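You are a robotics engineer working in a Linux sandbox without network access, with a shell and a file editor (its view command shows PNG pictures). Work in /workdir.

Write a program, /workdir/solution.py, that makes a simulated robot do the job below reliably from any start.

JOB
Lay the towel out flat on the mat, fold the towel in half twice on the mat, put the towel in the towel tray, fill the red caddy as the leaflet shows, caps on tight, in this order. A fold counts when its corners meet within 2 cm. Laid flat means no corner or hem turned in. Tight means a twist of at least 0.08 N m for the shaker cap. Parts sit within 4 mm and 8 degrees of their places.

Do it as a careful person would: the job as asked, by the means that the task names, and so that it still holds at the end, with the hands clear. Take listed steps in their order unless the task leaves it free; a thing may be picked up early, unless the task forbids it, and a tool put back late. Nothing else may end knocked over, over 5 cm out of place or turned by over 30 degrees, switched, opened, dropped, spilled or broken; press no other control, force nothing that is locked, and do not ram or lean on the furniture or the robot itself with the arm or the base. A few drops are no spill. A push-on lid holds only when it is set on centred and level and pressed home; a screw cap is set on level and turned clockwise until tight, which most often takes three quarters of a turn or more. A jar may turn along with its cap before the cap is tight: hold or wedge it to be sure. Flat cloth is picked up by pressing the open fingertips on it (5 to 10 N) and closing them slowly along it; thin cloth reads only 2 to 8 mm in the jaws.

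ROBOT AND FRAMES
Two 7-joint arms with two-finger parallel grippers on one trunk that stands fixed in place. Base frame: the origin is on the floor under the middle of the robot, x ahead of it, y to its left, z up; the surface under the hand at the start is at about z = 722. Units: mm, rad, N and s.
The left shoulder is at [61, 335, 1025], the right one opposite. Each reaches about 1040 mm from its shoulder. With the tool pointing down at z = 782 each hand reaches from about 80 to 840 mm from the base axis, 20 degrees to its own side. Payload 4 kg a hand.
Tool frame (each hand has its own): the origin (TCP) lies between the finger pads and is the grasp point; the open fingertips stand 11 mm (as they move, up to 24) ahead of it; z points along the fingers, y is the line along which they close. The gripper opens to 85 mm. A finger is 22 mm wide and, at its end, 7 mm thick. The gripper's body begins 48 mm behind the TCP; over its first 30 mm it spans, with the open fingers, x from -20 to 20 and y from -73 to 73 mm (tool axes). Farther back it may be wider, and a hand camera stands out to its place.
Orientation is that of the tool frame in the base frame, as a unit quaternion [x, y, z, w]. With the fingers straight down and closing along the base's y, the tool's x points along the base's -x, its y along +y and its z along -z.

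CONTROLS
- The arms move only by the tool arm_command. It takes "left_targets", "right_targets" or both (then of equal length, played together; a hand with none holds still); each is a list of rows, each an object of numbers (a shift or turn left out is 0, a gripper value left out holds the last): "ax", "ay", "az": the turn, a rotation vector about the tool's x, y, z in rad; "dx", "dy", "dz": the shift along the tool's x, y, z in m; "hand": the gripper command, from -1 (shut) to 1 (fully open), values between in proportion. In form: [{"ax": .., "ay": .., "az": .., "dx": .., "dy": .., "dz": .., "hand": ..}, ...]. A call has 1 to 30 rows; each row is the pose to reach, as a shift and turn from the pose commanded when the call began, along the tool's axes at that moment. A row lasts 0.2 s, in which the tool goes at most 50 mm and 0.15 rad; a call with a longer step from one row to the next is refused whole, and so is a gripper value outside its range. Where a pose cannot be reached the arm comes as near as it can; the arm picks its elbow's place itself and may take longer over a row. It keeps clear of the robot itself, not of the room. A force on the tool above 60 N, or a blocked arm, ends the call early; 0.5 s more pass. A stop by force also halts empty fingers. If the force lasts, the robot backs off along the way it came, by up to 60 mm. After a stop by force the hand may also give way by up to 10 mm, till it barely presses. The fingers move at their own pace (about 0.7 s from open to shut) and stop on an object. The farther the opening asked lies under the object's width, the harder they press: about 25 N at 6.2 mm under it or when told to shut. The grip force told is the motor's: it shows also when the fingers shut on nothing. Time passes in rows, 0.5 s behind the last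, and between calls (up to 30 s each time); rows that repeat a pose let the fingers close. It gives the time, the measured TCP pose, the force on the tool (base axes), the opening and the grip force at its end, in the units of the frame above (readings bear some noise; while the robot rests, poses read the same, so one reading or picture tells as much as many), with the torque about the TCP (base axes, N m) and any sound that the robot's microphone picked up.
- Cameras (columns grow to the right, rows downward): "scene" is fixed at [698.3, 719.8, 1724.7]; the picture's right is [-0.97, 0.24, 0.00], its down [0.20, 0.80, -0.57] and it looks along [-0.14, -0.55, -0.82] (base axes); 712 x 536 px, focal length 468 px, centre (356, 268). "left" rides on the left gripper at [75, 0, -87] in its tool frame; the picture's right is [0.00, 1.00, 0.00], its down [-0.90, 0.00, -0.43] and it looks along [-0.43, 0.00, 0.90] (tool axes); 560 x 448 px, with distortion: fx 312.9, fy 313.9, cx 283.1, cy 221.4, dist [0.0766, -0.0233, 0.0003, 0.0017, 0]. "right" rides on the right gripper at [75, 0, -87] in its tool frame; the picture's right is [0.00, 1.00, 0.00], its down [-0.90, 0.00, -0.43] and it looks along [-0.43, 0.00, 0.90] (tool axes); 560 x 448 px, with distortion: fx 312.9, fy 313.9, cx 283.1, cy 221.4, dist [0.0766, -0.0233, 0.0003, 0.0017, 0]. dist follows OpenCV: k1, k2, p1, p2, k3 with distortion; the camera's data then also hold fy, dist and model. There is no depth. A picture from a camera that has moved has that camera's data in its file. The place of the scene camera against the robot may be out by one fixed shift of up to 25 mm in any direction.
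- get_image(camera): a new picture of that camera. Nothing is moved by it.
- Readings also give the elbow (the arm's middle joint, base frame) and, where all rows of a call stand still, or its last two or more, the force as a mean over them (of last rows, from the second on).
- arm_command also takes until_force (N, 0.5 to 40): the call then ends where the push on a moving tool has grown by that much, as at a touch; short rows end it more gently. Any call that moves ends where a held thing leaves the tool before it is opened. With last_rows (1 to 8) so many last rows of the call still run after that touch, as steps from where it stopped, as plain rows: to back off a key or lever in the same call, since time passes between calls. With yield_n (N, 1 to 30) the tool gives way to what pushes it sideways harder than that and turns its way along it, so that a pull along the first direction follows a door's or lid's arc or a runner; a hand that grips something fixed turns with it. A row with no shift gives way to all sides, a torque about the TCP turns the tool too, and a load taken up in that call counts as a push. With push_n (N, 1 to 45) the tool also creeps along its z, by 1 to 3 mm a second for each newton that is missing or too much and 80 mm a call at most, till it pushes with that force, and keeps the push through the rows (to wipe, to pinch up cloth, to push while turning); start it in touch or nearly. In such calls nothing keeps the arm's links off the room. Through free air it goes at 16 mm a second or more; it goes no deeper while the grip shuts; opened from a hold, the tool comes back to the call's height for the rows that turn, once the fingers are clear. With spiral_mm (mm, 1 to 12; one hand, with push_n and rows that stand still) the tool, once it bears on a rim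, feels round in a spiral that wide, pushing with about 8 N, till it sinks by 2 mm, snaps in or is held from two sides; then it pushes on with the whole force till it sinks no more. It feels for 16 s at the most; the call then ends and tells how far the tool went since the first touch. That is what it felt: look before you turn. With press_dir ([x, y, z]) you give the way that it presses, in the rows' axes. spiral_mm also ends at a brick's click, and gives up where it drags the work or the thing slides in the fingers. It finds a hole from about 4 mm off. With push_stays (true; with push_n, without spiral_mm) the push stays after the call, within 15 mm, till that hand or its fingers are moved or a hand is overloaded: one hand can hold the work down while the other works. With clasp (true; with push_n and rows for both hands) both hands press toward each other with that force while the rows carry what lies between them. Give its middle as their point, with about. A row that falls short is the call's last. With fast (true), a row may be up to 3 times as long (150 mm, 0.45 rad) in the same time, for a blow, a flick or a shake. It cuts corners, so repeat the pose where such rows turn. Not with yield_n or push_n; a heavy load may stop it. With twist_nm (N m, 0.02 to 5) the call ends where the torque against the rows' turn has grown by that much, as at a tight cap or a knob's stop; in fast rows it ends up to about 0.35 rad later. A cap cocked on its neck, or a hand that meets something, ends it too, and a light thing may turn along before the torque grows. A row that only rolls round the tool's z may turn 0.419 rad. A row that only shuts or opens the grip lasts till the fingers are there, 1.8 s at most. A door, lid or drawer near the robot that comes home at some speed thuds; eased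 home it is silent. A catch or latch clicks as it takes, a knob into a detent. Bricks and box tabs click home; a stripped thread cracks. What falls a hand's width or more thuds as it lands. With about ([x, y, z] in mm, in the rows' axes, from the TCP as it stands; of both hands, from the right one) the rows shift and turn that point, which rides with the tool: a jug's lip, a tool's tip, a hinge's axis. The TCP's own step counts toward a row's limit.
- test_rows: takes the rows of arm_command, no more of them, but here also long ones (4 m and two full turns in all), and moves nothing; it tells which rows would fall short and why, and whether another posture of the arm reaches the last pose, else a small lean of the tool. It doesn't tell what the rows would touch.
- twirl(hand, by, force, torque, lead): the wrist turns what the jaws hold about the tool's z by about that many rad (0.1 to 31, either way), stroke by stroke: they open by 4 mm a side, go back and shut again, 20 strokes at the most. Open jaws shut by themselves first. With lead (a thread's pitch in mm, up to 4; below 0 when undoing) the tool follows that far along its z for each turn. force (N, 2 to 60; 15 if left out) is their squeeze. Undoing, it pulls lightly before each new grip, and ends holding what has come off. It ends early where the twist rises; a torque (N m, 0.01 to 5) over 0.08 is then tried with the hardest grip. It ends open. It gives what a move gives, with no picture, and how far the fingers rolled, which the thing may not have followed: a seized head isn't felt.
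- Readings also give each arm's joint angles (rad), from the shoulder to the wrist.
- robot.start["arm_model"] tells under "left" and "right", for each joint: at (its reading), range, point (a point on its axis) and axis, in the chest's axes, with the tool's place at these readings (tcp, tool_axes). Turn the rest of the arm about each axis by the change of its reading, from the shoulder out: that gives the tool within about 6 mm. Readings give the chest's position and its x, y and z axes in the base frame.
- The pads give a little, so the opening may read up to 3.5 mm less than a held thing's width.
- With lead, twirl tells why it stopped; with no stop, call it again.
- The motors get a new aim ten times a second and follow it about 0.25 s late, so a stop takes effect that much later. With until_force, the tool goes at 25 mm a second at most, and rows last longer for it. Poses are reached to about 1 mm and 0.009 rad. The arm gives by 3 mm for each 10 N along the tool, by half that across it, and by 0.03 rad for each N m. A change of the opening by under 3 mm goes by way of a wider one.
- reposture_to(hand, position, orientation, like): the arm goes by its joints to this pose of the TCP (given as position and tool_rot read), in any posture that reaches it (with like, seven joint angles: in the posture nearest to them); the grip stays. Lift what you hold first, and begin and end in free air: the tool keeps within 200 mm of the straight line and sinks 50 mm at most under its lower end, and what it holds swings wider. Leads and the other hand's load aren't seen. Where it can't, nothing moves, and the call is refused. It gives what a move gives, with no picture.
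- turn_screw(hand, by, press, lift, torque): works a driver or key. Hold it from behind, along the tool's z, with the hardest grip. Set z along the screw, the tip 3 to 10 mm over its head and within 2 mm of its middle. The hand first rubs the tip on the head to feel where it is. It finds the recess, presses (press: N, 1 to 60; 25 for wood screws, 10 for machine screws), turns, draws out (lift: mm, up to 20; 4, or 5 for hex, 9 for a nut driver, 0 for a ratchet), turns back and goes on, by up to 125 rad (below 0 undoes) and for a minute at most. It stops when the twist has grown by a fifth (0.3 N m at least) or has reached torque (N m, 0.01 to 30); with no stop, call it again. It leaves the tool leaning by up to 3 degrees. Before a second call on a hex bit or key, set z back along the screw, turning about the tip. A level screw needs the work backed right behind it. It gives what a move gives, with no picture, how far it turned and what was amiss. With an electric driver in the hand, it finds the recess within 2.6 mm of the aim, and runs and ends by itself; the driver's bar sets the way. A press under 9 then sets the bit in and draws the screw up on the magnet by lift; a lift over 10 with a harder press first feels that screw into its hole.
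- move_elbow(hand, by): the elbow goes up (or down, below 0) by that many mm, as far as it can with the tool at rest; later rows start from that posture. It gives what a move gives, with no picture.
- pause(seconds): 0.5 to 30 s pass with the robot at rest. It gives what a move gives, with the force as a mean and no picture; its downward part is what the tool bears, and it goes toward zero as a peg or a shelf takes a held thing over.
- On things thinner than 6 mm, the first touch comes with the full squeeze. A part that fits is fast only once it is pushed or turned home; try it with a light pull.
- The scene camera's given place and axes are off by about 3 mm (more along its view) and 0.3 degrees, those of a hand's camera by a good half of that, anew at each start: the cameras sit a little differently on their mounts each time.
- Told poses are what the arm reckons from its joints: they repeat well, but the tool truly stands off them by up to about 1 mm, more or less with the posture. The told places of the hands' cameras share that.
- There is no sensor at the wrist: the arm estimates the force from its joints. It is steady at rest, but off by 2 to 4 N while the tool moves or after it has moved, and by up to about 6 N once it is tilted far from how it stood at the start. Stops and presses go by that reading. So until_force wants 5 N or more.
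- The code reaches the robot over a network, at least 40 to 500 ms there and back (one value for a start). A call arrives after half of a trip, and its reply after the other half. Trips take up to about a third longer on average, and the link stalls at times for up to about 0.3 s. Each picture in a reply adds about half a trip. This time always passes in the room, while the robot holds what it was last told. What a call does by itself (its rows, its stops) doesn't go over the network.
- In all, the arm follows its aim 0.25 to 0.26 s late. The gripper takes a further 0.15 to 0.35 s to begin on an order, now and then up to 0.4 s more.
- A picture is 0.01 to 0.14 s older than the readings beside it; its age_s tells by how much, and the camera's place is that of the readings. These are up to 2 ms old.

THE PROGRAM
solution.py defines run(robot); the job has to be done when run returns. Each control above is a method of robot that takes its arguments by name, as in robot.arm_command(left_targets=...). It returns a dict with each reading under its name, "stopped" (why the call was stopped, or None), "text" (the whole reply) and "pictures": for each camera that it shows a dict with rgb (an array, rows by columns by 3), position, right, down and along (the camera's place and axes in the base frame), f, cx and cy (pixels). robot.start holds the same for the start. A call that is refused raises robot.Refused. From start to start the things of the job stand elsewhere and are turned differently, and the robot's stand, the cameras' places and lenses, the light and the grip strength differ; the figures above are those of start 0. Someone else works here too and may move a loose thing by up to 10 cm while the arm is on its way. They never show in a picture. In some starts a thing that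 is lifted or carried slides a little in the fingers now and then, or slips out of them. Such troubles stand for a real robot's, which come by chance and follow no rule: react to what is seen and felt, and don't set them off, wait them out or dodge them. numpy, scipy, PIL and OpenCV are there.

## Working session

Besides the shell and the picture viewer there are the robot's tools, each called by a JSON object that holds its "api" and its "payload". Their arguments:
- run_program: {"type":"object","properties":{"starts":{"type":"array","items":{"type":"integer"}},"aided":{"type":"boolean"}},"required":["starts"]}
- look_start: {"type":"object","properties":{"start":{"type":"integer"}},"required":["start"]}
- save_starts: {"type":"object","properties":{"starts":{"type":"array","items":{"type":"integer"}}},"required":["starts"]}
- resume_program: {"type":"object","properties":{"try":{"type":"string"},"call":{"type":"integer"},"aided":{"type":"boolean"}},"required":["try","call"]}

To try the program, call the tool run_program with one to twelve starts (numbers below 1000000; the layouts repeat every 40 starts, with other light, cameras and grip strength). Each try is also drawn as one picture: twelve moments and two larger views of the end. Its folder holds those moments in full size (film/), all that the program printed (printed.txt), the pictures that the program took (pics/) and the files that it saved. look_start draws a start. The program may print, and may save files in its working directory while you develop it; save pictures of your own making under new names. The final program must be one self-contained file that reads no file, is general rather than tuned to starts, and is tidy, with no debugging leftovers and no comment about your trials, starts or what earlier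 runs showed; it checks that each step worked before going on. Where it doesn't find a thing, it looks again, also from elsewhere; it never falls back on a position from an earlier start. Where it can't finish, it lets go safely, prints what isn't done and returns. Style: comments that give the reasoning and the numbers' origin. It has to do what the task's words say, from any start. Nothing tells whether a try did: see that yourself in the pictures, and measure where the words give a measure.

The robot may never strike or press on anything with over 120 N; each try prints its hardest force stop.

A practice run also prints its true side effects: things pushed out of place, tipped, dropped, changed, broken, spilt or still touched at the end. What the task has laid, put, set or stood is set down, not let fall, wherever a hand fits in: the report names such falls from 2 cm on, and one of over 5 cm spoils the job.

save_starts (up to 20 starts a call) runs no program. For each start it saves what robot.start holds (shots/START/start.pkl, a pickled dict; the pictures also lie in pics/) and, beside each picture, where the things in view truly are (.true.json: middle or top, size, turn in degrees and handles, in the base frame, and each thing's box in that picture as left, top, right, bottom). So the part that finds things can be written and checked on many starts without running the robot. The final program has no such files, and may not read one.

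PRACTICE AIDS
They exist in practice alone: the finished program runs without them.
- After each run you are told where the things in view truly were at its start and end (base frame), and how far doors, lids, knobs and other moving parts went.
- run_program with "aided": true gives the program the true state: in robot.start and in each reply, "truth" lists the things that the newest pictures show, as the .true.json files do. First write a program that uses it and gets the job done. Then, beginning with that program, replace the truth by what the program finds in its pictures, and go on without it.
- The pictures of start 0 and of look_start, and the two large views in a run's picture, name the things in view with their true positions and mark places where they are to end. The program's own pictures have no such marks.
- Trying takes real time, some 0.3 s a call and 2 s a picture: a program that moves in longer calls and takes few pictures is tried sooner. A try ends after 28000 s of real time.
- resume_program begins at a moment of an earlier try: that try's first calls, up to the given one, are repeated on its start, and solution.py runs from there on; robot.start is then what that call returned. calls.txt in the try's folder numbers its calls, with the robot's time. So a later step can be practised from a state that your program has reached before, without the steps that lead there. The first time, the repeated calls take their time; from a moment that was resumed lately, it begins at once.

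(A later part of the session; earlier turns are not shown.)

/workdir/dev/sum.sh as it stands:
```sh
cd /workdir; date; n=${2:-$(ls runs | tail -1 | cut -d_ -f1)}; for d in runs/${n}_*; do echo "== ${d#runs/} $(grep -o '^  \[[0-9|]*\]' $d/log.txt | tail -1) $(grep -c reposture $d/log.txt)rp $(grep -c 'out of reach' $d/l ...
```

{"api": "run_program", "payload": {"starts": [41,86,48,42,55,66], "aided": true}}

```text
start 41: the program crashed; ended at 5 s after 1 calls; force stops 0; side effects: none; picture: runs/103_start41/film.png
truly, at the start (base frame, mm): towel middle [773.0, 80.0, 743.0], its own corners [[738.0, 155.0, 725.0], [832.0, 109.0, 728.0], [798.0, 44.0, 767.0], [674.0, -12.0, 723.0]], 27% lying open; mat top [650.0, 5.0, 722.0], turned -90.0 degrees; tray top [560.0, -390.0, 724.0], turned -90.0 degrees; spill kit caddy middle [492.0, 299.0, 738.0], turned -126.0 degrees; absorber bottle middle [862.0, 295.0, 757.0], turned 87.0 degrees; eyewash bottle middle [719.0, 444.0, 757.0], turned -5.0 degrees; bag roll middle [774.0, 395.0, 755.0], turned -167.0 degrees; test strip tube middle [630.0, 402.0, 750.0], turned -101.0 degrees; hazard tape middle [661.0, 311.0, 729.0], turned 166.0 degrees; glove pack middle [814.0, 521.0, 750.0], turned 11.0 degrees; shaker cap middle [546.0, 494.0, 727.0], turned 113.0 degrees; dust cap middle [628.0, 224.0, 732.0], turned 76.0 degrees; towel tray middle [560.0, -390.0, 735.0], turned -90.0 degrees
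truly, at the end (base frame, mm): towel middle [773.0, 80.0, 743.0], its own corners [[738.0, 155.0, 725.0], [832.0, 109.0, 728.0], [798.0, 44.0, 767.0], [674.0, -12.0, 723.0]], 27% lying open; mat top [650.0, 5.0, 722.0], turned -90.0 degrees; tray top [560.0, -390.0, 724.0], turned -90.0 degrees; spill kit caddy middle [492.0, 299.0, 738.0], turned -126.0 degrees; absorber bottle middle [862.0, 295.0, 757.0], turned 87.0 degrees; eyewash bottle middle [719.0, 444.0, 757.0], turned -5.0 degrees; bag roll middle [774.0, 395.0, 755.0], turned -167.0 degrees; test strip tube middle [630.0, 402.0, 750.0], turned -101.0 degrees; hazard tape middle [661.0, 311.0, 729.0], turned 166.0 degrees; glove pack middle [814.0, 521.0, 750.0], turned 11.0 degrees; shaker cap middle [546.0, 494.0, 727.0], turned 113.0 degrees; dust cap middle [628.0, 224.0, 732.0], turned 76.0 degrees; towel tray middle [560.0, -390.0, 735.0], turned -90.0 degrees; lockout padlock middle [490.0, -743.0, 755.0], turned -8.0 degrees
Traceback (most recent call last):
  File "solution.py", line 1917, in run
    A.travel({'right':T.park('right')})
    ~~~~~~~~^^^^^^^^^^^^^^^^^^^^^^^^^^^
  File "solution.py", line 320, in travel
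    if not self.move_both(goals, grips):
           ~~~~~~~~~~~~~~^^^^^^^^^^^^^^
  File "solution.py", line 275, in move_both
    return self.play({h: self.line(h, *g, step, rows=n) for h, g in goals.items()}, grips, **options)
           ~~~~~~~~~^^^^^^^^^^^^^^^^^^^^^^^^^^^^^^^^^^^^^^^^^^^^^^^^^^^^^^^^^^^^^^^^^^^^^^^^^^^^^^^^^
  File "solution.py", line 1848, in _dplay
    log('  [%.0f|%.0f] n%d'%(self.last['time'],_time.time()-_T0,max(len(p) for p in paths.values())),s.replace(', ',','),o or '',ex or '')
    ~~~^^^^^^^^^^^^^^^^^^^^^^^^^^^^^^^^^^^^^^^^^^^^^^^^^^^^^^^^^^^^^^^^^^^^^^^^^^^^^^^^^^^^^^^^^^^^^^^^^^^^^^^^^^^^^^^^^^^^^^^^^^^^^^^^^^^
  File "solution.py", line 1839, in log
    print(*a,file=_LOG,flush=True)
    ~~~~~^^^^^^^^^^^^^^^^^^^^^^^^^
TypeError: print() got an unexpected keyword argument 'file'

During handling of the above exception, another exception occurred:

Traceback (most recent call last):
  File "solution.py", line 1923, in run
    except Exception: log('R EXC',traceback.format_exc()[-400:].replace('\n','|'))
                      ~~~^^^^^^^^^^^^^^^^^^^^^^^^^^^^^^^^^^^^^^^^^^^^^^^^^^^^^^^^^
  File "solution.py", line 1839, in log
    print(*a,file=_LOG,flush=True)
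    ~~~~~^^^^^^^^^^^^^^^^^^^^^^^^^
TypeError: print() got an unexpected keyword argument 'file'

start 86: the program crashed; ended at 5 s after 1 calls; force stops 0; side effects: none; picture: runs/103_start86/film.png
truly, at the start (base frame, mm): towel middle [781.0, 174.0, 738.0], its own corners [[723.0, 242.0, 723.0], [841.0, 243.0, 726.0], [841.0, 164.0, 750.0], [684.0, 89.0, 723.0]], 28% lying open; mat top [600.0, 5.0, 722.0], turned -90.0 degrees; tray top [510.0, -390.0, 724.0], turned -90.0 degrees; spill kit caddy middle [418.0, 268.0, 738.0], turned 81.0 degrees; absorber bottle middle [660.0, 416.0, 757.0], turned 19.0 degrees; eyewash bottle middle [644.0, 198.0, 759.0], turned 9.0 degrees; bag roll middle [784.0, 383.0, 755.0], turned -175.0 degrees; test strip tube middle [545.0, 391.0, 750.0], turned -157.0 degrees; hazard tape middle [380.0, 467.0, 729.0], turned 16.0 degrees; glove pack middle [550.0, 458.0, 750.0], turned 87.0 degrees; shaker cap middle [577.0, 522.0, 727.0], turned -15.0 degrees; dust cap middle [524.0, 267.0, 732.0], turned -72.0 degrees
truly, at the end (base frame, mm): towel middle [781.0, 174.0, 738.0], its own corners [[723.0, 242.0, 723.0], [841.0, 243.0, 726.0], [841.0, 164.0, 750.0], [684.0, 89.0, 723.0]], 28% lying open; mat top [600.0, 5.0, 722.0], turned -90.0 degrees; tray top [510.0, -390.0, 724.0], turned -90.0 degrees; spill kit caddy middle [418.0, 268.0, 738.0], turned 81.0 degrees; absorber bottle middle [660.0, 416.0, 757.0], turned 19.0 degrees; eyewash bottle middle [644.0, 198.0, 759.0], turned 9.0 degrees; bag roll middle [784.0, 383.0, 755.0], turned -175.0 degrees; test strip tube middle [545.0, 391.0, 750.0], turned -157.0 degrees; hazard tape middle [380.0, 467.0, 729.0], turned 16.0 degrees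; glove pack middle [550.0, 458.0, 750.0], turned 87.0 degrees; shaker cap middle [577.0, 522.0, 727.0], turned -15.0 degrees; dust cap middle [524.0, 267.0, 732.0], turned -72.0 degrees; towel tray middle [510.0, -390.0, 735.0], turned -90.0 degrees; lockout padlock middle [440.0, -743.0, 755.0], turned -8.0 degrees; pocket lamp middle [523.0, -758.0, 753.0], turned -90.0 degrees
Traceback (most recent call last):
  File "solution.py", line 1917, in run
    A.travel({'right':T.park('right')})
    ~~~~~~~~^^^^^^^^^^^^^^^^^^^^^^^^^^^
  File "solution.py", line 320, in travel
    if not self.move_both(goals, grips):
           ~~~~~~~~~~~~~~^^^^^^^^^^^^^^
  File "solution.py", line 275, in move_both
    return self.play({h: self.line(h, *g, step, rows=n) for h, g in goals.items()}, grips, **options)
           ~~~~~~~~~^^^^^^^^^^^^^^^^^^^^^^^^^^^^^^^^^^^^^^^^^^^^^^^^^^^^^^^^^^^^^^^^^^^^^^^^^^^^^^^^^
  File "solution.py", line 1848, in _dplay
    log('  [%.0f|%.0f] n%d'%(self.last['time'],_time.time()-_T0,max(len(p) for p in paths.values())),s.replace(', ',','),o or '',ex or '')
    ~~~^^^^^^^^^^^^^^^^^^^^^^^^^^^^^^^^^^^^^^^^^^^^^^^^^^^^^^^^^^^^^^^^^^^^^^^^^^^^^^^^^^^^^^^^^^^^^^^^^^^^^^^^^^^^^^^^^^^^^^^^^^^^^^^^^^^
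  File "solution.py", line 1839, in log
    print(*a,file=_LOG,flush=True)
    ~~~~~^^^^^^^^^^^^^^^^^^^^^^^^^
TypeError: print() got an unexpected keyword argument 'file'

During handling of the above exception, another exception occurred:

Traceback (most recent call last):
  File "solution.py", line 1923, in run
    except Exception: log('R EXC',traceback.format_exc()[-400:].replace('\n','|'))
                      ~~~^^^^^^^^^^^^^^^^^^^^^^^^^^^^^^^^^^^^^^^^^^^^^^^^^^^^^^^^^
  File "solution.py", line 1839, in log
    print(*a,file=_LOG,flush=True)
    ~~~~~^^^^^^^^^^^^^^^^^^^^^^^^^
TypeError: print() got an unexpected keyword argument 'file'

start 48: the program crashed; ended at 6 s after 1 calls; force stops 0; side effects: none; picture: runs/103_start48/film.png
truly, at the start (base frame, mm): towel middle [707.0, 120.0, 743.0], its own corners [[637.0, 171.0, 723.0], [759.0, 177.0, 723.0], [725.0, 103.0, 771.0], [643.0, 32.0, 723.0]], 27% lying open; mat top [600.0, 5.0, 722.0], turned -90.0 degrees; tray top [510.0, -390.0, 724.0], turned -90.0 degrees; spill kit caddy middle [493.0, 280.0, 738.0], turned 107.0 degrees; absorber bottle middle [648.0, 116.0, 759.0], turned 13.0 degrees; eyewash bottle middle [399.0, 482.0, 757.0], turned -16.0 degrees; bag roll middle [566.0, 510.0, 755.0], turned -110.0 degrees; test strip tube middle [759.0, 332.0, 750.0], turned 179.0 degrees; hazard tape middle [484.0, 473.0, 729.0], turned 1.0 degrees; glove pack middle [814.0, 524.0, 750.0], turned -176.0 degrees; shaker cap middle [678.0, 409.0, 727.0], turned 36.0 degrees; dust cap middle [680.0, 299.0, 730.0], turned 86.0 degrees; towel tray middle [510.0, -390.0, 735.0], turned -90.0 degrees
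truly, at the end (base frame, mm): towel middle [707.0, 120.0, 743.0], its own corners [[637.0, 171.0, 723.0], [759.0, 177.0, 723.0], [725.0, 103.0, 771.0], [643.0, 32.0, 723.0]], 27% lying open; mat top [600.0, 5.0, 722.0], turned -90.0 degrees; tray top [510.0, -390.0, 724.0], turned -90.0 degrees; spill kit caddy middle [493.0, 280.0, 738.0], turned 107.0 degrees; absorber bottle middle [648.0, 116.0, 759.0], turned 13.0 degrees; eyewash bottle middle [399.0, 482.0, 757.0], turned -16.0 degrees; bag roll middle [566.0, 510.0, 755.0], turned -110.0 degrees; test strip tube middle [759.0, 332.0, 750.0], turned 179.0 degrees; hazard tape middle [484.0, 473.0, 729.0], turned 1.0 degrees; glove pack middle [814.0, 524.0, 750.0], turned -176.0 degrees; shaker cap middle [678.0, 409.0, 727.0], turned 36.0 degrees; dust cap middle [680.0, 299.0, 730.0], turned 86.0 degrees; towel tray middle [510.0, -390.0, 735.0], turned -90.0 degrees; lockout padlock middle [440.0, -743.0, 755.0], turned -8.0 degrees; pocket lamp middle [523.0, -758.0, 753.0], turned -90.0 degrees
Traceback (most recent call last):
  File "solution.py", line 1917, in run
    A.travel({'right':T.park('right')})
    ~~~~~~~~^^^^^^^^^^^^^^^^^^^^^^^^^^^
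  File "solution.py", line 320, in travel
    if not self.move_both(goals, grips):
           ~~~~~~~~~~~~~~^^^^^^^^^^^^^^
  File "solution.py", line 275, in move_both
    return self.play({h: self.line(h, *g, step, rows=n) for h, g in goals.items()}, grips, **options)
           ~~~~~~~~~^^^^^^^^^^^^^^^^^^^^^^^^^^^^^^^^^^^^^^^^^^^^^^^^^^^^^^^^^^^^^^^^^^^^^^^^^^^^^^^^^
  File "solution.py", line 1848, in _dplay
    log('  [%.0f|%.0f] n%d'%(self.last['time'],_time.time()-_T0,max(len(p) for p in paths.values())),s.replace(', ',','),o or '',ex or '')
    ~~~^^^^^^^^^^^^^^^^^^^^^^^^^^^^^^^^^^^^^^^^^^^^^^^^^^^^^^^^^^^^^^^^^^^^^^^^^^^^^^^^^^^^^^^^^^^^^^^^^^^^^^^^^^^^^^^^^^^^^^^^^^^^^^^^^^^
  File "solution.py", line 1839, in log
    print(*a,file=_LOG,flush=True)
    ~~~~~^^^^^^^^^^^^^^^^^^^^^^^^^
TypeError: print() got an unexpected keyword argument 'file'

During handling of the above exception, another exception occurred:

Traceback (most recent call last):
  File "solution.py", line 1923, in run
    except Exception: log('R EXC',traceback.format_exc()[-400:].replace('\n','|'))
                      ~~~^^^^^^^^^^^^^^^^^^^^^^^^^^^^^^^^^^^^^^^^^^^^^^^^^^^^^^^^^
  File "solution.py", line 1839, in log
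    print(*a,file=_LOG,flush=True)
    ~~~~~^^^^^^^^^^^^^^^^^^^^^^^^^
TypeError: print() got an unexpected keyword argument 'file'

start 42: the program crashed; ended at 5 s after 1 calls; force stops 0; side effects: none; picture: runs/103_start42/film.png
truly, at the start (base frame, mm): towel middle [736.0, 114.0, 740.0], its own corners [[707.0, 184.0, 723.0], [805.0, 159.0, 723.0], [786.0, 90.0, 751.0], [597.0, 21.0, 723.0]], 31% lying open; mat top [600.0, 5.0, 722.0], turned -90.0 degrees; tray top [510.0, -390.0, 724.0], turned -90.0 degrees; spill kit caddy middle [432.0, 390.0, 736.0], turned -83.0 degrees; absorber bottle middle [476.0, 579.0, 757.0], turned 100.0 degrees; eyewash bottle middle [507.0, 112.0, 759.0], turned -128.0 degrees; bag roll middle [850.0, 471.0, 755.0], turned 103.0 degrees; test strip tube middle [720.0, 394.0, 750.0], turned -26.0 degrees; hazard tape middle [573.0, 390.0, 729.0], turned 75.0 degrees; glove pack middle [659.0, 232.0, 752.0], turned -68.0 degrees; shaker cap middle [559.0, 254.0, 729.0], turned -70.0 degrees; dust cap middle [673.0, 298.0, 730.0], turned -138.0 degrees; towel tray middle [510.0, -390.0, 735.0], turned -90.0 degrees
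truly, at the end (base frame, mm): towel middle [736.0, 114.0, 740.0], its own corners [[707.0, 184.0, 723.0], [805.0, 159.0, 723.0], [786.0, 90.0, 751.0], [597.0, 21.0, 723.0]], 31% lying open; mat top [600.0, 5.0, 722.0], turned -90.0 degrees; tray top [510.0, -390.0, 724.0], turned -90.0 degrees; spill kit caddy middle [432.0, 390.0, 736.0], turned -83.0 degrees; absorber bottle middle [476.0, 579.0, 757.0], turned 100.0 degrees; eyewash bottle middle [507.0, 112.0, 759.0], turned -128.0 degrees; bag roll middle [850.0, 471.0, 755.0], turned 103.0 degrees; test strip tube middle [720.0, 394.0, 750.0], turned -26.0 degrees; hazard tape middle [573.0, 390.0, 729.0], turned 75.0 degrees; glove pack middle [659.0, 232.0, 752.0], turned -68.0 degrees; shaker cap middle [559.0, 254.0, 729.0], turned -70.0 degrees; dust cap middle [673.0, 298.0, 730.0], turned -138.0 degrees; towel tray middle [510.0, -390.0, 735.0], turned -90.0 degrees; lockout padlock middle [440.0, -743.0, 755.0], turned -8.0 degrees; pocket lamp middle [523.0, -758.0, 753.0], turned -90.0 degrees
Traceback (most recent call last):
  File "solution.py", line 1917, in run
    A.travel({'right':T.park('right')})
    ~~~~~~~~^^^^^^^^^^^^^^^^^^^^^^^^^^^
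  File "solution.py", line 320, in travel
    if not self.move_both(goals, grips):
           ~~~~~~~~~~~~~~^^^^^^^^^^^^^^
  File "solution.py", line 275, in move_both
    return self.play({h: self.line(h, *g, step, rows=n) for h, g in goals.items()}, grips, **options)
           ~~~~~~~~~^^^^^^^^^^^^^^^^^^^^^^^^^^^^^^^^^^^^^^^^^^^^^^^^^^^^^^^^^^^^^^^^^^^^^^^^^^^^^^^^^
  File "solution.py", line 1848, in _dplay
    log('  [%.0f|%.0f] n%d'%(self.last['time'],_time.time()-_T0,max(len(p) for p in paths.values())),s.replace(', ',','),o or '',ex or '')
    ~~~^^^^^^^^^^^^^^^^^^^^^^^^^^^^^^^^^^^^^^^^^^^^^^^^^^^^^^^^^^^^^^^^^^^^^^^^^^^^^^^^^^^^^^^^^^^^^^^^^^^^^^^^^^^^^^^^^^^^^^^^^^^^^^^^^^^
  File "solution.py", line 1839, in log
    print(*a,file=_LOG,flush=True)
    ~~~~~^^^^^^^^^^^^^^^^^^^^^^^^^
TypeError: print() got an unexpected keyword argument 'file'

During handling of the above exception, another exception occurred:

Traceback (most recent call last):
  File "solution.py", line 1923, in run
    except Exception: log('R EXC',traceback.format_exc()[-400:].replace('\n','|'))
                      ~~~^^^^^^^^^^^^^^^^^^^^^^^^^^^^^^^^^^^^^^^^^^^^^^^^^^^^^^^^^
  File "solution.py", line 1839, in log
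    print(*a,file=_LOG,flush=True)
    ~~~~~^^^^^^^^^^^^^^^^^^^^^^^^^
TypeError: print() got an unexpected keyword argument 'file'

start 55: the program crashed; ended at 5 s after 1 calls; force stops 0; side effects: none; picture: runs/103_start55/film.png
truly, at the start (base frame, mm): towel middle [757.0, 184.0, 739.0], its own corners [[708.0, 230.0, 723.0], [809.0, 265.0, 740.0], [766.0, 155.0, 761.0], [701.0, 78.0, 724.0]], 30% lying open; mat top [550.0, 5.0, 722.0], turned -90.0 degrees; tray top [460.0, -390.0, 724.0], turned -90.0 degrees; spill kit caddy middle [391.0, 263.0, 738.0], turned -118.0 degrees; absorber bottle middle [318.0, 455.0, 757.0], turned 167.0 degrees; eyewash bottle middle [619.0, 525.0, 757.0], turned 35.0 degrees; bag roll middle [615.0, 420.0, 755.0], turned 70.0 degrees; test strip tube middle [659.0, 324.0, 750.0], turned 139.0 degrees; hazard tape middle [374.0, 541.0, 729.0], turned -27.0 degrees; glove pack middle [679.0, 394.0, 750.0], turned -155.0 degrees; shaker cap middle [630.0, 120.0, 729.0], turned 27.0 degrees; dust cap middle [519.0, 343.0, 730.0], turned -110.0 degrees
truly, at the end (base frame, mm): towel middle [757.0, 184.0, 739.0], its own corners [[708.0, 230.0, 723.0], [809.0, 265.0, 740.0], [766.0, 155.0, 761.0], [701.0, 78.0, 724.0]], 30% lying open; mat top [550.0, 5.0, 722.0], turned -90.0 degrees; tray top [460.0, -390.0, 724.0], turned -90.0 degrees; spill kit caddy middle [391.0, 263.0, 738.0], turned -118.0 degrees; absorber bottle middle [318.0, 455.0, 757.0], turned 167.0 degrees; eyewash bottle middle [619.0, 525.0, 757.0], turned 35.0 degrees; bag roll middle [615.0, 420.0, 755.0], turned 70.0 degrees; test strip tube middle [659.0, 324.0, 750.0], turned 139.0 degrees; hazard tape middle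 [374.0, 541.0, 729.0], turned -27.0 degrees; glove pack middle [679.0, 394.0, 750.0], turned -155.0 degrees; shaker cap middle [630.0, 120.0, 729.0], turned 27.0 degrees; dust cap middle [519.0, 343.0, 730.0], turned -110.0 degrees; towel tray middle [460.0, -390.0, 735.0], turned -90.0 degrees; lockout padlock middle [390.0, -743.0, 755.0], turned -8.0 degrees; pocket lamp middle [473.0, -758.0, 753.0], turned -90.0 degrees
Traceback (most recent call last):
  File "solution.py", line 1917, in run
    A.travel({'right':T.park('right')})
    ~~~~~~~~^^^^^^^^^^^^^^^^^^^^^^^^^^^
  File "solution.py", line 320, in travel
    if not self.move_both(goals, grips):
           ~~~~~~~~~~~~~~^^^^^^^^^^^^^^
  File "solution.py", line 275, in move_both
    return self.play({h: self.line(h, *g, step, rows=n) for h, g in goals.items()}, grips, **options)
           ~~~~~~~~~^^^^^^^^^^^^^^^^^^^^^^^^^^^^^^^^^^^^^^^^^^^^^^^^^^^^^^^^^^^^^^^^^^^^^^^^^^^^^^^^^
  File "solution.py", line 1848, in _dplay
    log('  [%.0f|%.0f] n%d'%(self.last['time'],_time.time()-_T0,max(len(p) for p in paths.values())),s.replace(', ',','),o or '',ex or '')
    ~~~^^^^^^^^^^^^^^^^^^^^^^^^^^^^^^^^^^^^^^^^^^^^^^^^^^^^^^^^^^^^^^^^^^^^^^^^^^^^^^^^^^^^^^^^^^^^^^^^^^^^^^^^^^^^^^^^^^^^^^^^^^^^^^^^^^^
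  File "solution.py", line 1839, in log
    print(*a,file=_LOG,flush=True)
    ~~~~~^^^^^^^^^^^^^^^^^^^^^^^^^
TypeError: print() got an unexpected keyword argument 'file'

During handling of the above exception, another exception occurred:

Traceback (most recent call last):
  File "solution.py", line 1923, in run
    except Exception: log('R EXC',traceback.format_exc()[-400:].replace('\n','|'))
                      ~~~^^^^^^^^^^^^^^^^^^^^^^^^^^^^^^^^^^^^^^^^^^^^^^^^^^^^^^^^^
  File "solution.py", line 1839, in log
    print(*a,file=_LOG,flush=True)
    ~~~~~^^^^^^^^^^^^^^^^^^^^^^^^^
TypeError: print() got an unexpected keyword argument 'file'

start 66: the program crashed; ended at 5 s after 1 calls; force stops 0; side effects: none; picture: runs/103_start66/film.png
truly, at the start (base frame, mm): towel middle [662.0, 156.0, 741.0], its own corners [[608.0, 200.0, 723.0], [712.0, 216.0, 723.0], [699.0, 146.0, 748.0], [565.0, 36.0, 723.0]], 29% lying open; mat top [550.0, 55.0, 722.0], turned -90.0 degrees; tray top [460.0, -340.0, 724.0], turned -90.0 degrees; spill kit caddy middle [381.0, 357.0, 737.0], turned -93.0 degrees; absorber bottle middle [591.0, 139.0, 759.0], turned -165.0 degrees; eyewash bottle middle [429.0, 577.0, 757.0], turned 20.0 degrees; bag roll middle [559.0, 527.0, 755.0], turned 75.0 degrees; test strip tube middle [492.0, 541.0, 750.0], turned -170.0 degrees; hazard tape middle [755.0, 339.0, 731.0], turned -24.0 degrees; glove pack middle [750.0, 444.0, 750.0], turned 62.0 degrees; shaker cap middle [599.0, 344.0, 727.0], turned -55.0 degrees; dust cap middle [341.0, 524.0, 730.0], turned 28.0 degrees
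truly, at the end (base frame, mm): towel middle [662.0, 156.0, 741.0], its own corners [[608.0, 200.0, 723.0], [712.0, 216.0, 723.0], [699.0, 146.0, 748.0], [565.0, 36.0, 723.0]], 29% lying open; mat top [550.0, 55.0, 722.0], turned -90.0 degrees; tray top [460.0, -340.0, 724.0], turned -90.0 degrees; spill kit caddy middle [381.0, 357.0, 737.0], turned -93.0 degrees; absorber bottle middle [591.0, 139.0, 759.0], turned -165.0 degrees; eyewash bottle middle [429.0, 577.0, 757.0], turned 20.0 degrees; bag roll middle [559.0, 527.0, 755.0], turned 75.0 degrees; test strip tube middle [492.0, 541.0, 750.0], turned -170.0 degrees; hazard tape middle [755.0, 339.0, 731.0], turned -24.0 degrees; glove pack middle [750.0, 444.0, 750.0], turned 62.0 degrees; shaker cap middle [599.0, 344.0, 727.0], turned -55.0 degrees; dust cap middle [341.0, 524.0, 730.0], turned 28.0 degrees; towel tray middle [460.0, -340.0, 735.0], turned -90.0 degrees; lockout padlock middle [390.0, -693.0, 755.0], turned -8.0 degrees; pocket lamp middle [473.0, -708.0, 753.0], turned -90.0 degrees
Traceback (most recent call last):
  File "solution.py", line 1917, in run
    A.travel({'right':T.park('right')})
    ~~~~~~~~^^^^^^^^^^^^^^^^^^^^^^^^^^^
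  File "solution.py", line 320, in travel
    if not self.move_both(goals, grips):
           ~~~~~~~~~~~~~~^^^^^^^^^^^^^^
  File "solution.py", line 275, in move_both
    return self.play({h: self.line(h, *g, step, rows=n) for h, g in goals.items()}, grips, **options)
           ~~~~~~~~~^^^^^^^^^^^^^^^^^^^^^^^^^^^^^^^^^^^^^^^^^^^^^^^^^^^^^^^^^^^^^^^^^^^^^^^^^^^^^^^^^
  File "solution.py", line 1848, in _dplay
    log('  [%.0f|%.0f] n%d'%(self.last['time'],_time.time()-_T0,max(len(p) for p in paths.values())),s.replace(', ',','),o or '',ex or '')
    ~~~^^^^^^^^^^^^^^^^^^^^^^^^^^^^^^^^^^^^^^^^^^^^^^^^^^^^^^^^^^^^^^^^^^^^^^^^^^^^^^^^^^^^^^^^^^^^^^^^^^^^^^^^^^^^^^^^^^^^^^^^^^^^^^^^^^^
  File "solution.py", line 1839, in log
    print(*a,file=_LOG,flush=True)
    ~~~~~^^^^^^^^^^^^^^^^^^^^^^^^^
TypeError: print() got an unexpected keyword argument 'file'

During handling of the above exception, another exception occurred:

Traceback (most recent call last):
  File "solution.py", line 1923, in run
    except Exception: log('R EXC',traceback.format_exc()[-400:].replace('\n','|'))
                      ~~~^^^^^^^^^^^^^^^^^^^^^^^^^^^^^^^^^^^^^^^^^^^^^^^^^^^^^^^^^
  File "solution.py", line 1839, in log
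    print(*a,file=_LOG,flush=True)
    ~~~~~^^^^^^^^^^^^^^^^^^^^^^^^^
TypeError: print() got an unexpected keyword argument 'file'
```

```bash
cd /workdir; cat > dev/ksum.sh <<'E'
cd /workdir; bash dev/sum.sh "${2:-^R}" $1 ${3:-130} | sed 's/^R //; s/^in //; s/the //g' | awk '/^==/{printf "\n%s\n",$0;next}{printf "%s| ",$0}'
E
bash dev/ksum.sh 103
```

```text
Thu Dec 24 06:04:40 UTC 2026| 
== 103_start41  0rp 0oor

== 103_start42  0rp 0oor

== 103_start48  0rp 0oor

== 103_start55  0rp 0oor

== 103_start66  0rp 0oor

== 103_start86  0rp 0oor
```

```bash
cd /workdir && ls && wc -l src/*.py && cat dev/dbg.py dev/kdbg.py dev/f3.py dev/mk.sh dev/ksum.sh dev/sum.sh
```

```text
__pycache__
dev
log.txt
pics
runs
shots
solution.py
src
start0
  340 src/a_base.py
  140 src/b_view.py
   59 src/c_table.py
  587 src/d_towel.py
  174 src/e_shapes.py
   85 src/f_caddy.py
  445 src/g_kit.py
 1830 total


import time as _time
_play=Arms.play
_T0=_time.time()
_LOG=open('log.txt','w')
TRUTH={}
def log(*a):
    print(*a,file=_LOG,flush=True)
def R0(v): return np.round(np.asarray(v,float)).astype(int).tolist()
def R1(v): return np.round(np.asarray(v,float),1).tolist()
_N=[0]
def _dplay(self,paths,grips=None,**o):
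    ok=_play(self,paths,grips,**o)
    s=' '.join('%s %s>%s w%.1f F%s'%(h[0],R0(p[-1][0]),R0(self.last[h+'_position']),self.width(h),R0(self.last[h+'_contact_force'])) for h,p in paths.items())
    ex=[l for l in self.last['text'].split('\n') if ':' not in l[:30] or 'sound' in l or 'heard' in l or 'stopped' in l]
    ex=[l.replace('approached as far as the arm can','')[:200] for l in ex if 'joints allow' not in l]
    log('  [%.0f|%.0f] n%d'%(self.last['time'],_time.time()-_T0,max(len(p) for p in paths.values())),s.replace(', ',','),o or '',ex or '')
    return ok
Arms.play=_dplay
def _dpic(self,camera):
    r=self.robot.get_image(camera=camera)
    for t in r.get('truth') or []: TRUTH[t['name']]=t
    t=truth_of(r,'towel'); _N[0]+=1
    log('  pic',_N[0],camera,*(['T',str(R0(t['own_corners'])).replace(', ',','),t['lies_open'],t['top_z']] if t and _TOWEL[0] else []))
    return r['pictures'][camera]
_TOWEL=[True]
Arms.picture=_dpic
_rep=Arms.reposture
def _drep(self,hand,pos,rot):
    q=self.last[hand+'_joint angles']; ok=_rep(self,hand,pos,rot); log('  reposture',hand,R0(pos),q,'>',self.last[hand+'_joint angles'],ok); return ok
Arms.reposture=_drep
def truth_of(rep,name):
    for t in rep.get('truth') or []:
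        if t['name']==name: return t
def _short(r):
    if isinstance(r,np.ndarray): return R1(r) if r.size<13 else 'array%s'%(r.shape,)
    if isinstance(r,float): return round(r,2)
    if isinstance(r,(list,tuple)): return [_short(x) for x in r][:8]
    if isinstance(r,dict): return {k:_short(v) for k,v in r.items()}
    if isinstance(r,(bool,int,str,np.bool_,type(None))): return r
    return getattr(r,'name',type(r).__name__)
def trace(cls,*names):
    for n in names:
        def mk(f,n):
            def g(self,*a,**k):
                log('>',n,*[_short(x) for x in a if not callable(x)])
                r=f(self,*a,**k); log('<',n,_short(r)); return r
            return g
        setattr(cls,n,mk(getattr(cls,n),n))
import json,traceback,re
_TOWEL[0]=False
trace(Kit,'sight','calibrate','look_at_caddy','lower','set_aside','scan','recover')
def true_local(name):
    c=TRUTH['spill kit caddy']; t=TRUTH.get(name)
    if t is None: return None
    u=heading(np.radians(c['yaw'])); d=vec(*t['centre'][:2])-c['centre'][:2]; P={p.name:p for p in PARTS}[name]
    pl=PLACES[BOTTLE_OF.get(P,P)]
    return str(R0([d@u-pl[0],d@left_of(u)-pl[1],t['foot_top_z'][0]-c['centre'][2]+16,t['tilt']])).replace(', ',',')
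def print(*a): log('R !',*a)
_scan=Kit.scan
def _scanw(self):
    t=_time.process_time(); _scan(self)
    bad={p.name[:5]:(round(norm(c[:2]-TRUTH[p.name]['centre'][:2])) if p.name in TRUTH else -1,round(r[2,2]),TRUTH.get(p.name,{}).get('tilt')) for p,(c,r) in self.loose.items()}
    log('R scan',len(self.loose),'of',8-len(self.filled),{k:v for k,v in bad.items() if not 0<=v[0]<8 or v[1]!=1 or v[2]>5} or '','cpu',round(_time.process_time()-t))
Kit.scan=_scanw
def _wrap_way(n):
    f=getattr(Kit,n)
    def g(self,part,rot,attempt):
        r=f(self,part,rot,attempt); _W.append('%s%.0f%s'%('' if r else 'x',self.above(self.seat(part)[0]),'~%.1f'%_TURN[0] if n=='screw_on' else '')); return r
    setattr(Kit,n,g)
_W=[]; _TURN=[0]
for _n in ('insert','push_on','screw_on'): _wrap_way(_n)
_lk=Part.likeness; _L=[]
def _lkw(self,*a):
    r=_lk(self,*a); _L[:]=_L[-1:]+[round(100*float(r.max()))]; return r
Part.likeness=_lkw
_seated=Kit.seated
def _seatedw(self,part):
    r=_seated(self,part); log('R in',part.name[:4],'/'.join(_W),true_local(part.name),'%d:%d'%tuple(_L),'' if r else 'NO'); _W.clear(); return r
Kit.seated=_seatedw
def run(robot):
    try:
        A=Arms(robot)
        for t in robot.start.get('truth') or []: TRUTH[t['name']]=t
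        K=Kit(A,vec(*TRUTH['mat']['top'][:2])); T=Towel(A,K.mat)
        A.travel({'right':T.park('right')})
        K.scan(); log('R cal',K.calibrate())
        o=T.find(K.mat+(150,130)); K.towel=o.points; log('R way',[p.name[:4] for p in K.in_the_way(440.0)]); log('R clear',K.clear(o,440.0))
        for part in PARTS:
            if part in K.loose and BOTTLE_OF.get(part,part) in K.filled+[part]: K.persist(part,K.place)
        log('R done',len(K.filled))
    except Exception: log('R EXC',traceback.format_exc()[-400:].replace('\n','|'))
cd /workdir; cat src/[a-y]_*.py dev/dbg.py "$@" > solution.py; python3 -m py_compile solution.py && echo built
cd /workdir; bash dev/sum.sh "${2:-^R}" $1 ${3:-130} | sed 's/^R //; s/^in //; s/the //g' | awk '/^==/{printf "\n%s\n",$0;next}{printf "%s| ",$0}'
cd /workdir; date; n=${2:-$(ls runs | tail -1 | cut -d_ -f1)}; for d in runs/${n}_*; do echo "== ${d#runs/} $(grep -o '^  \[[0-9|]*\]' $d/log.txt | tail -1) $(grep -c reposture $d/log.txt)rp $(grep -c 'out of reach' $d/log.txt)oor"; grep -E "${1:-^R}" $d/log.txt | cut -c1-${3:-150} | sed 's/, /,/g'; done
```

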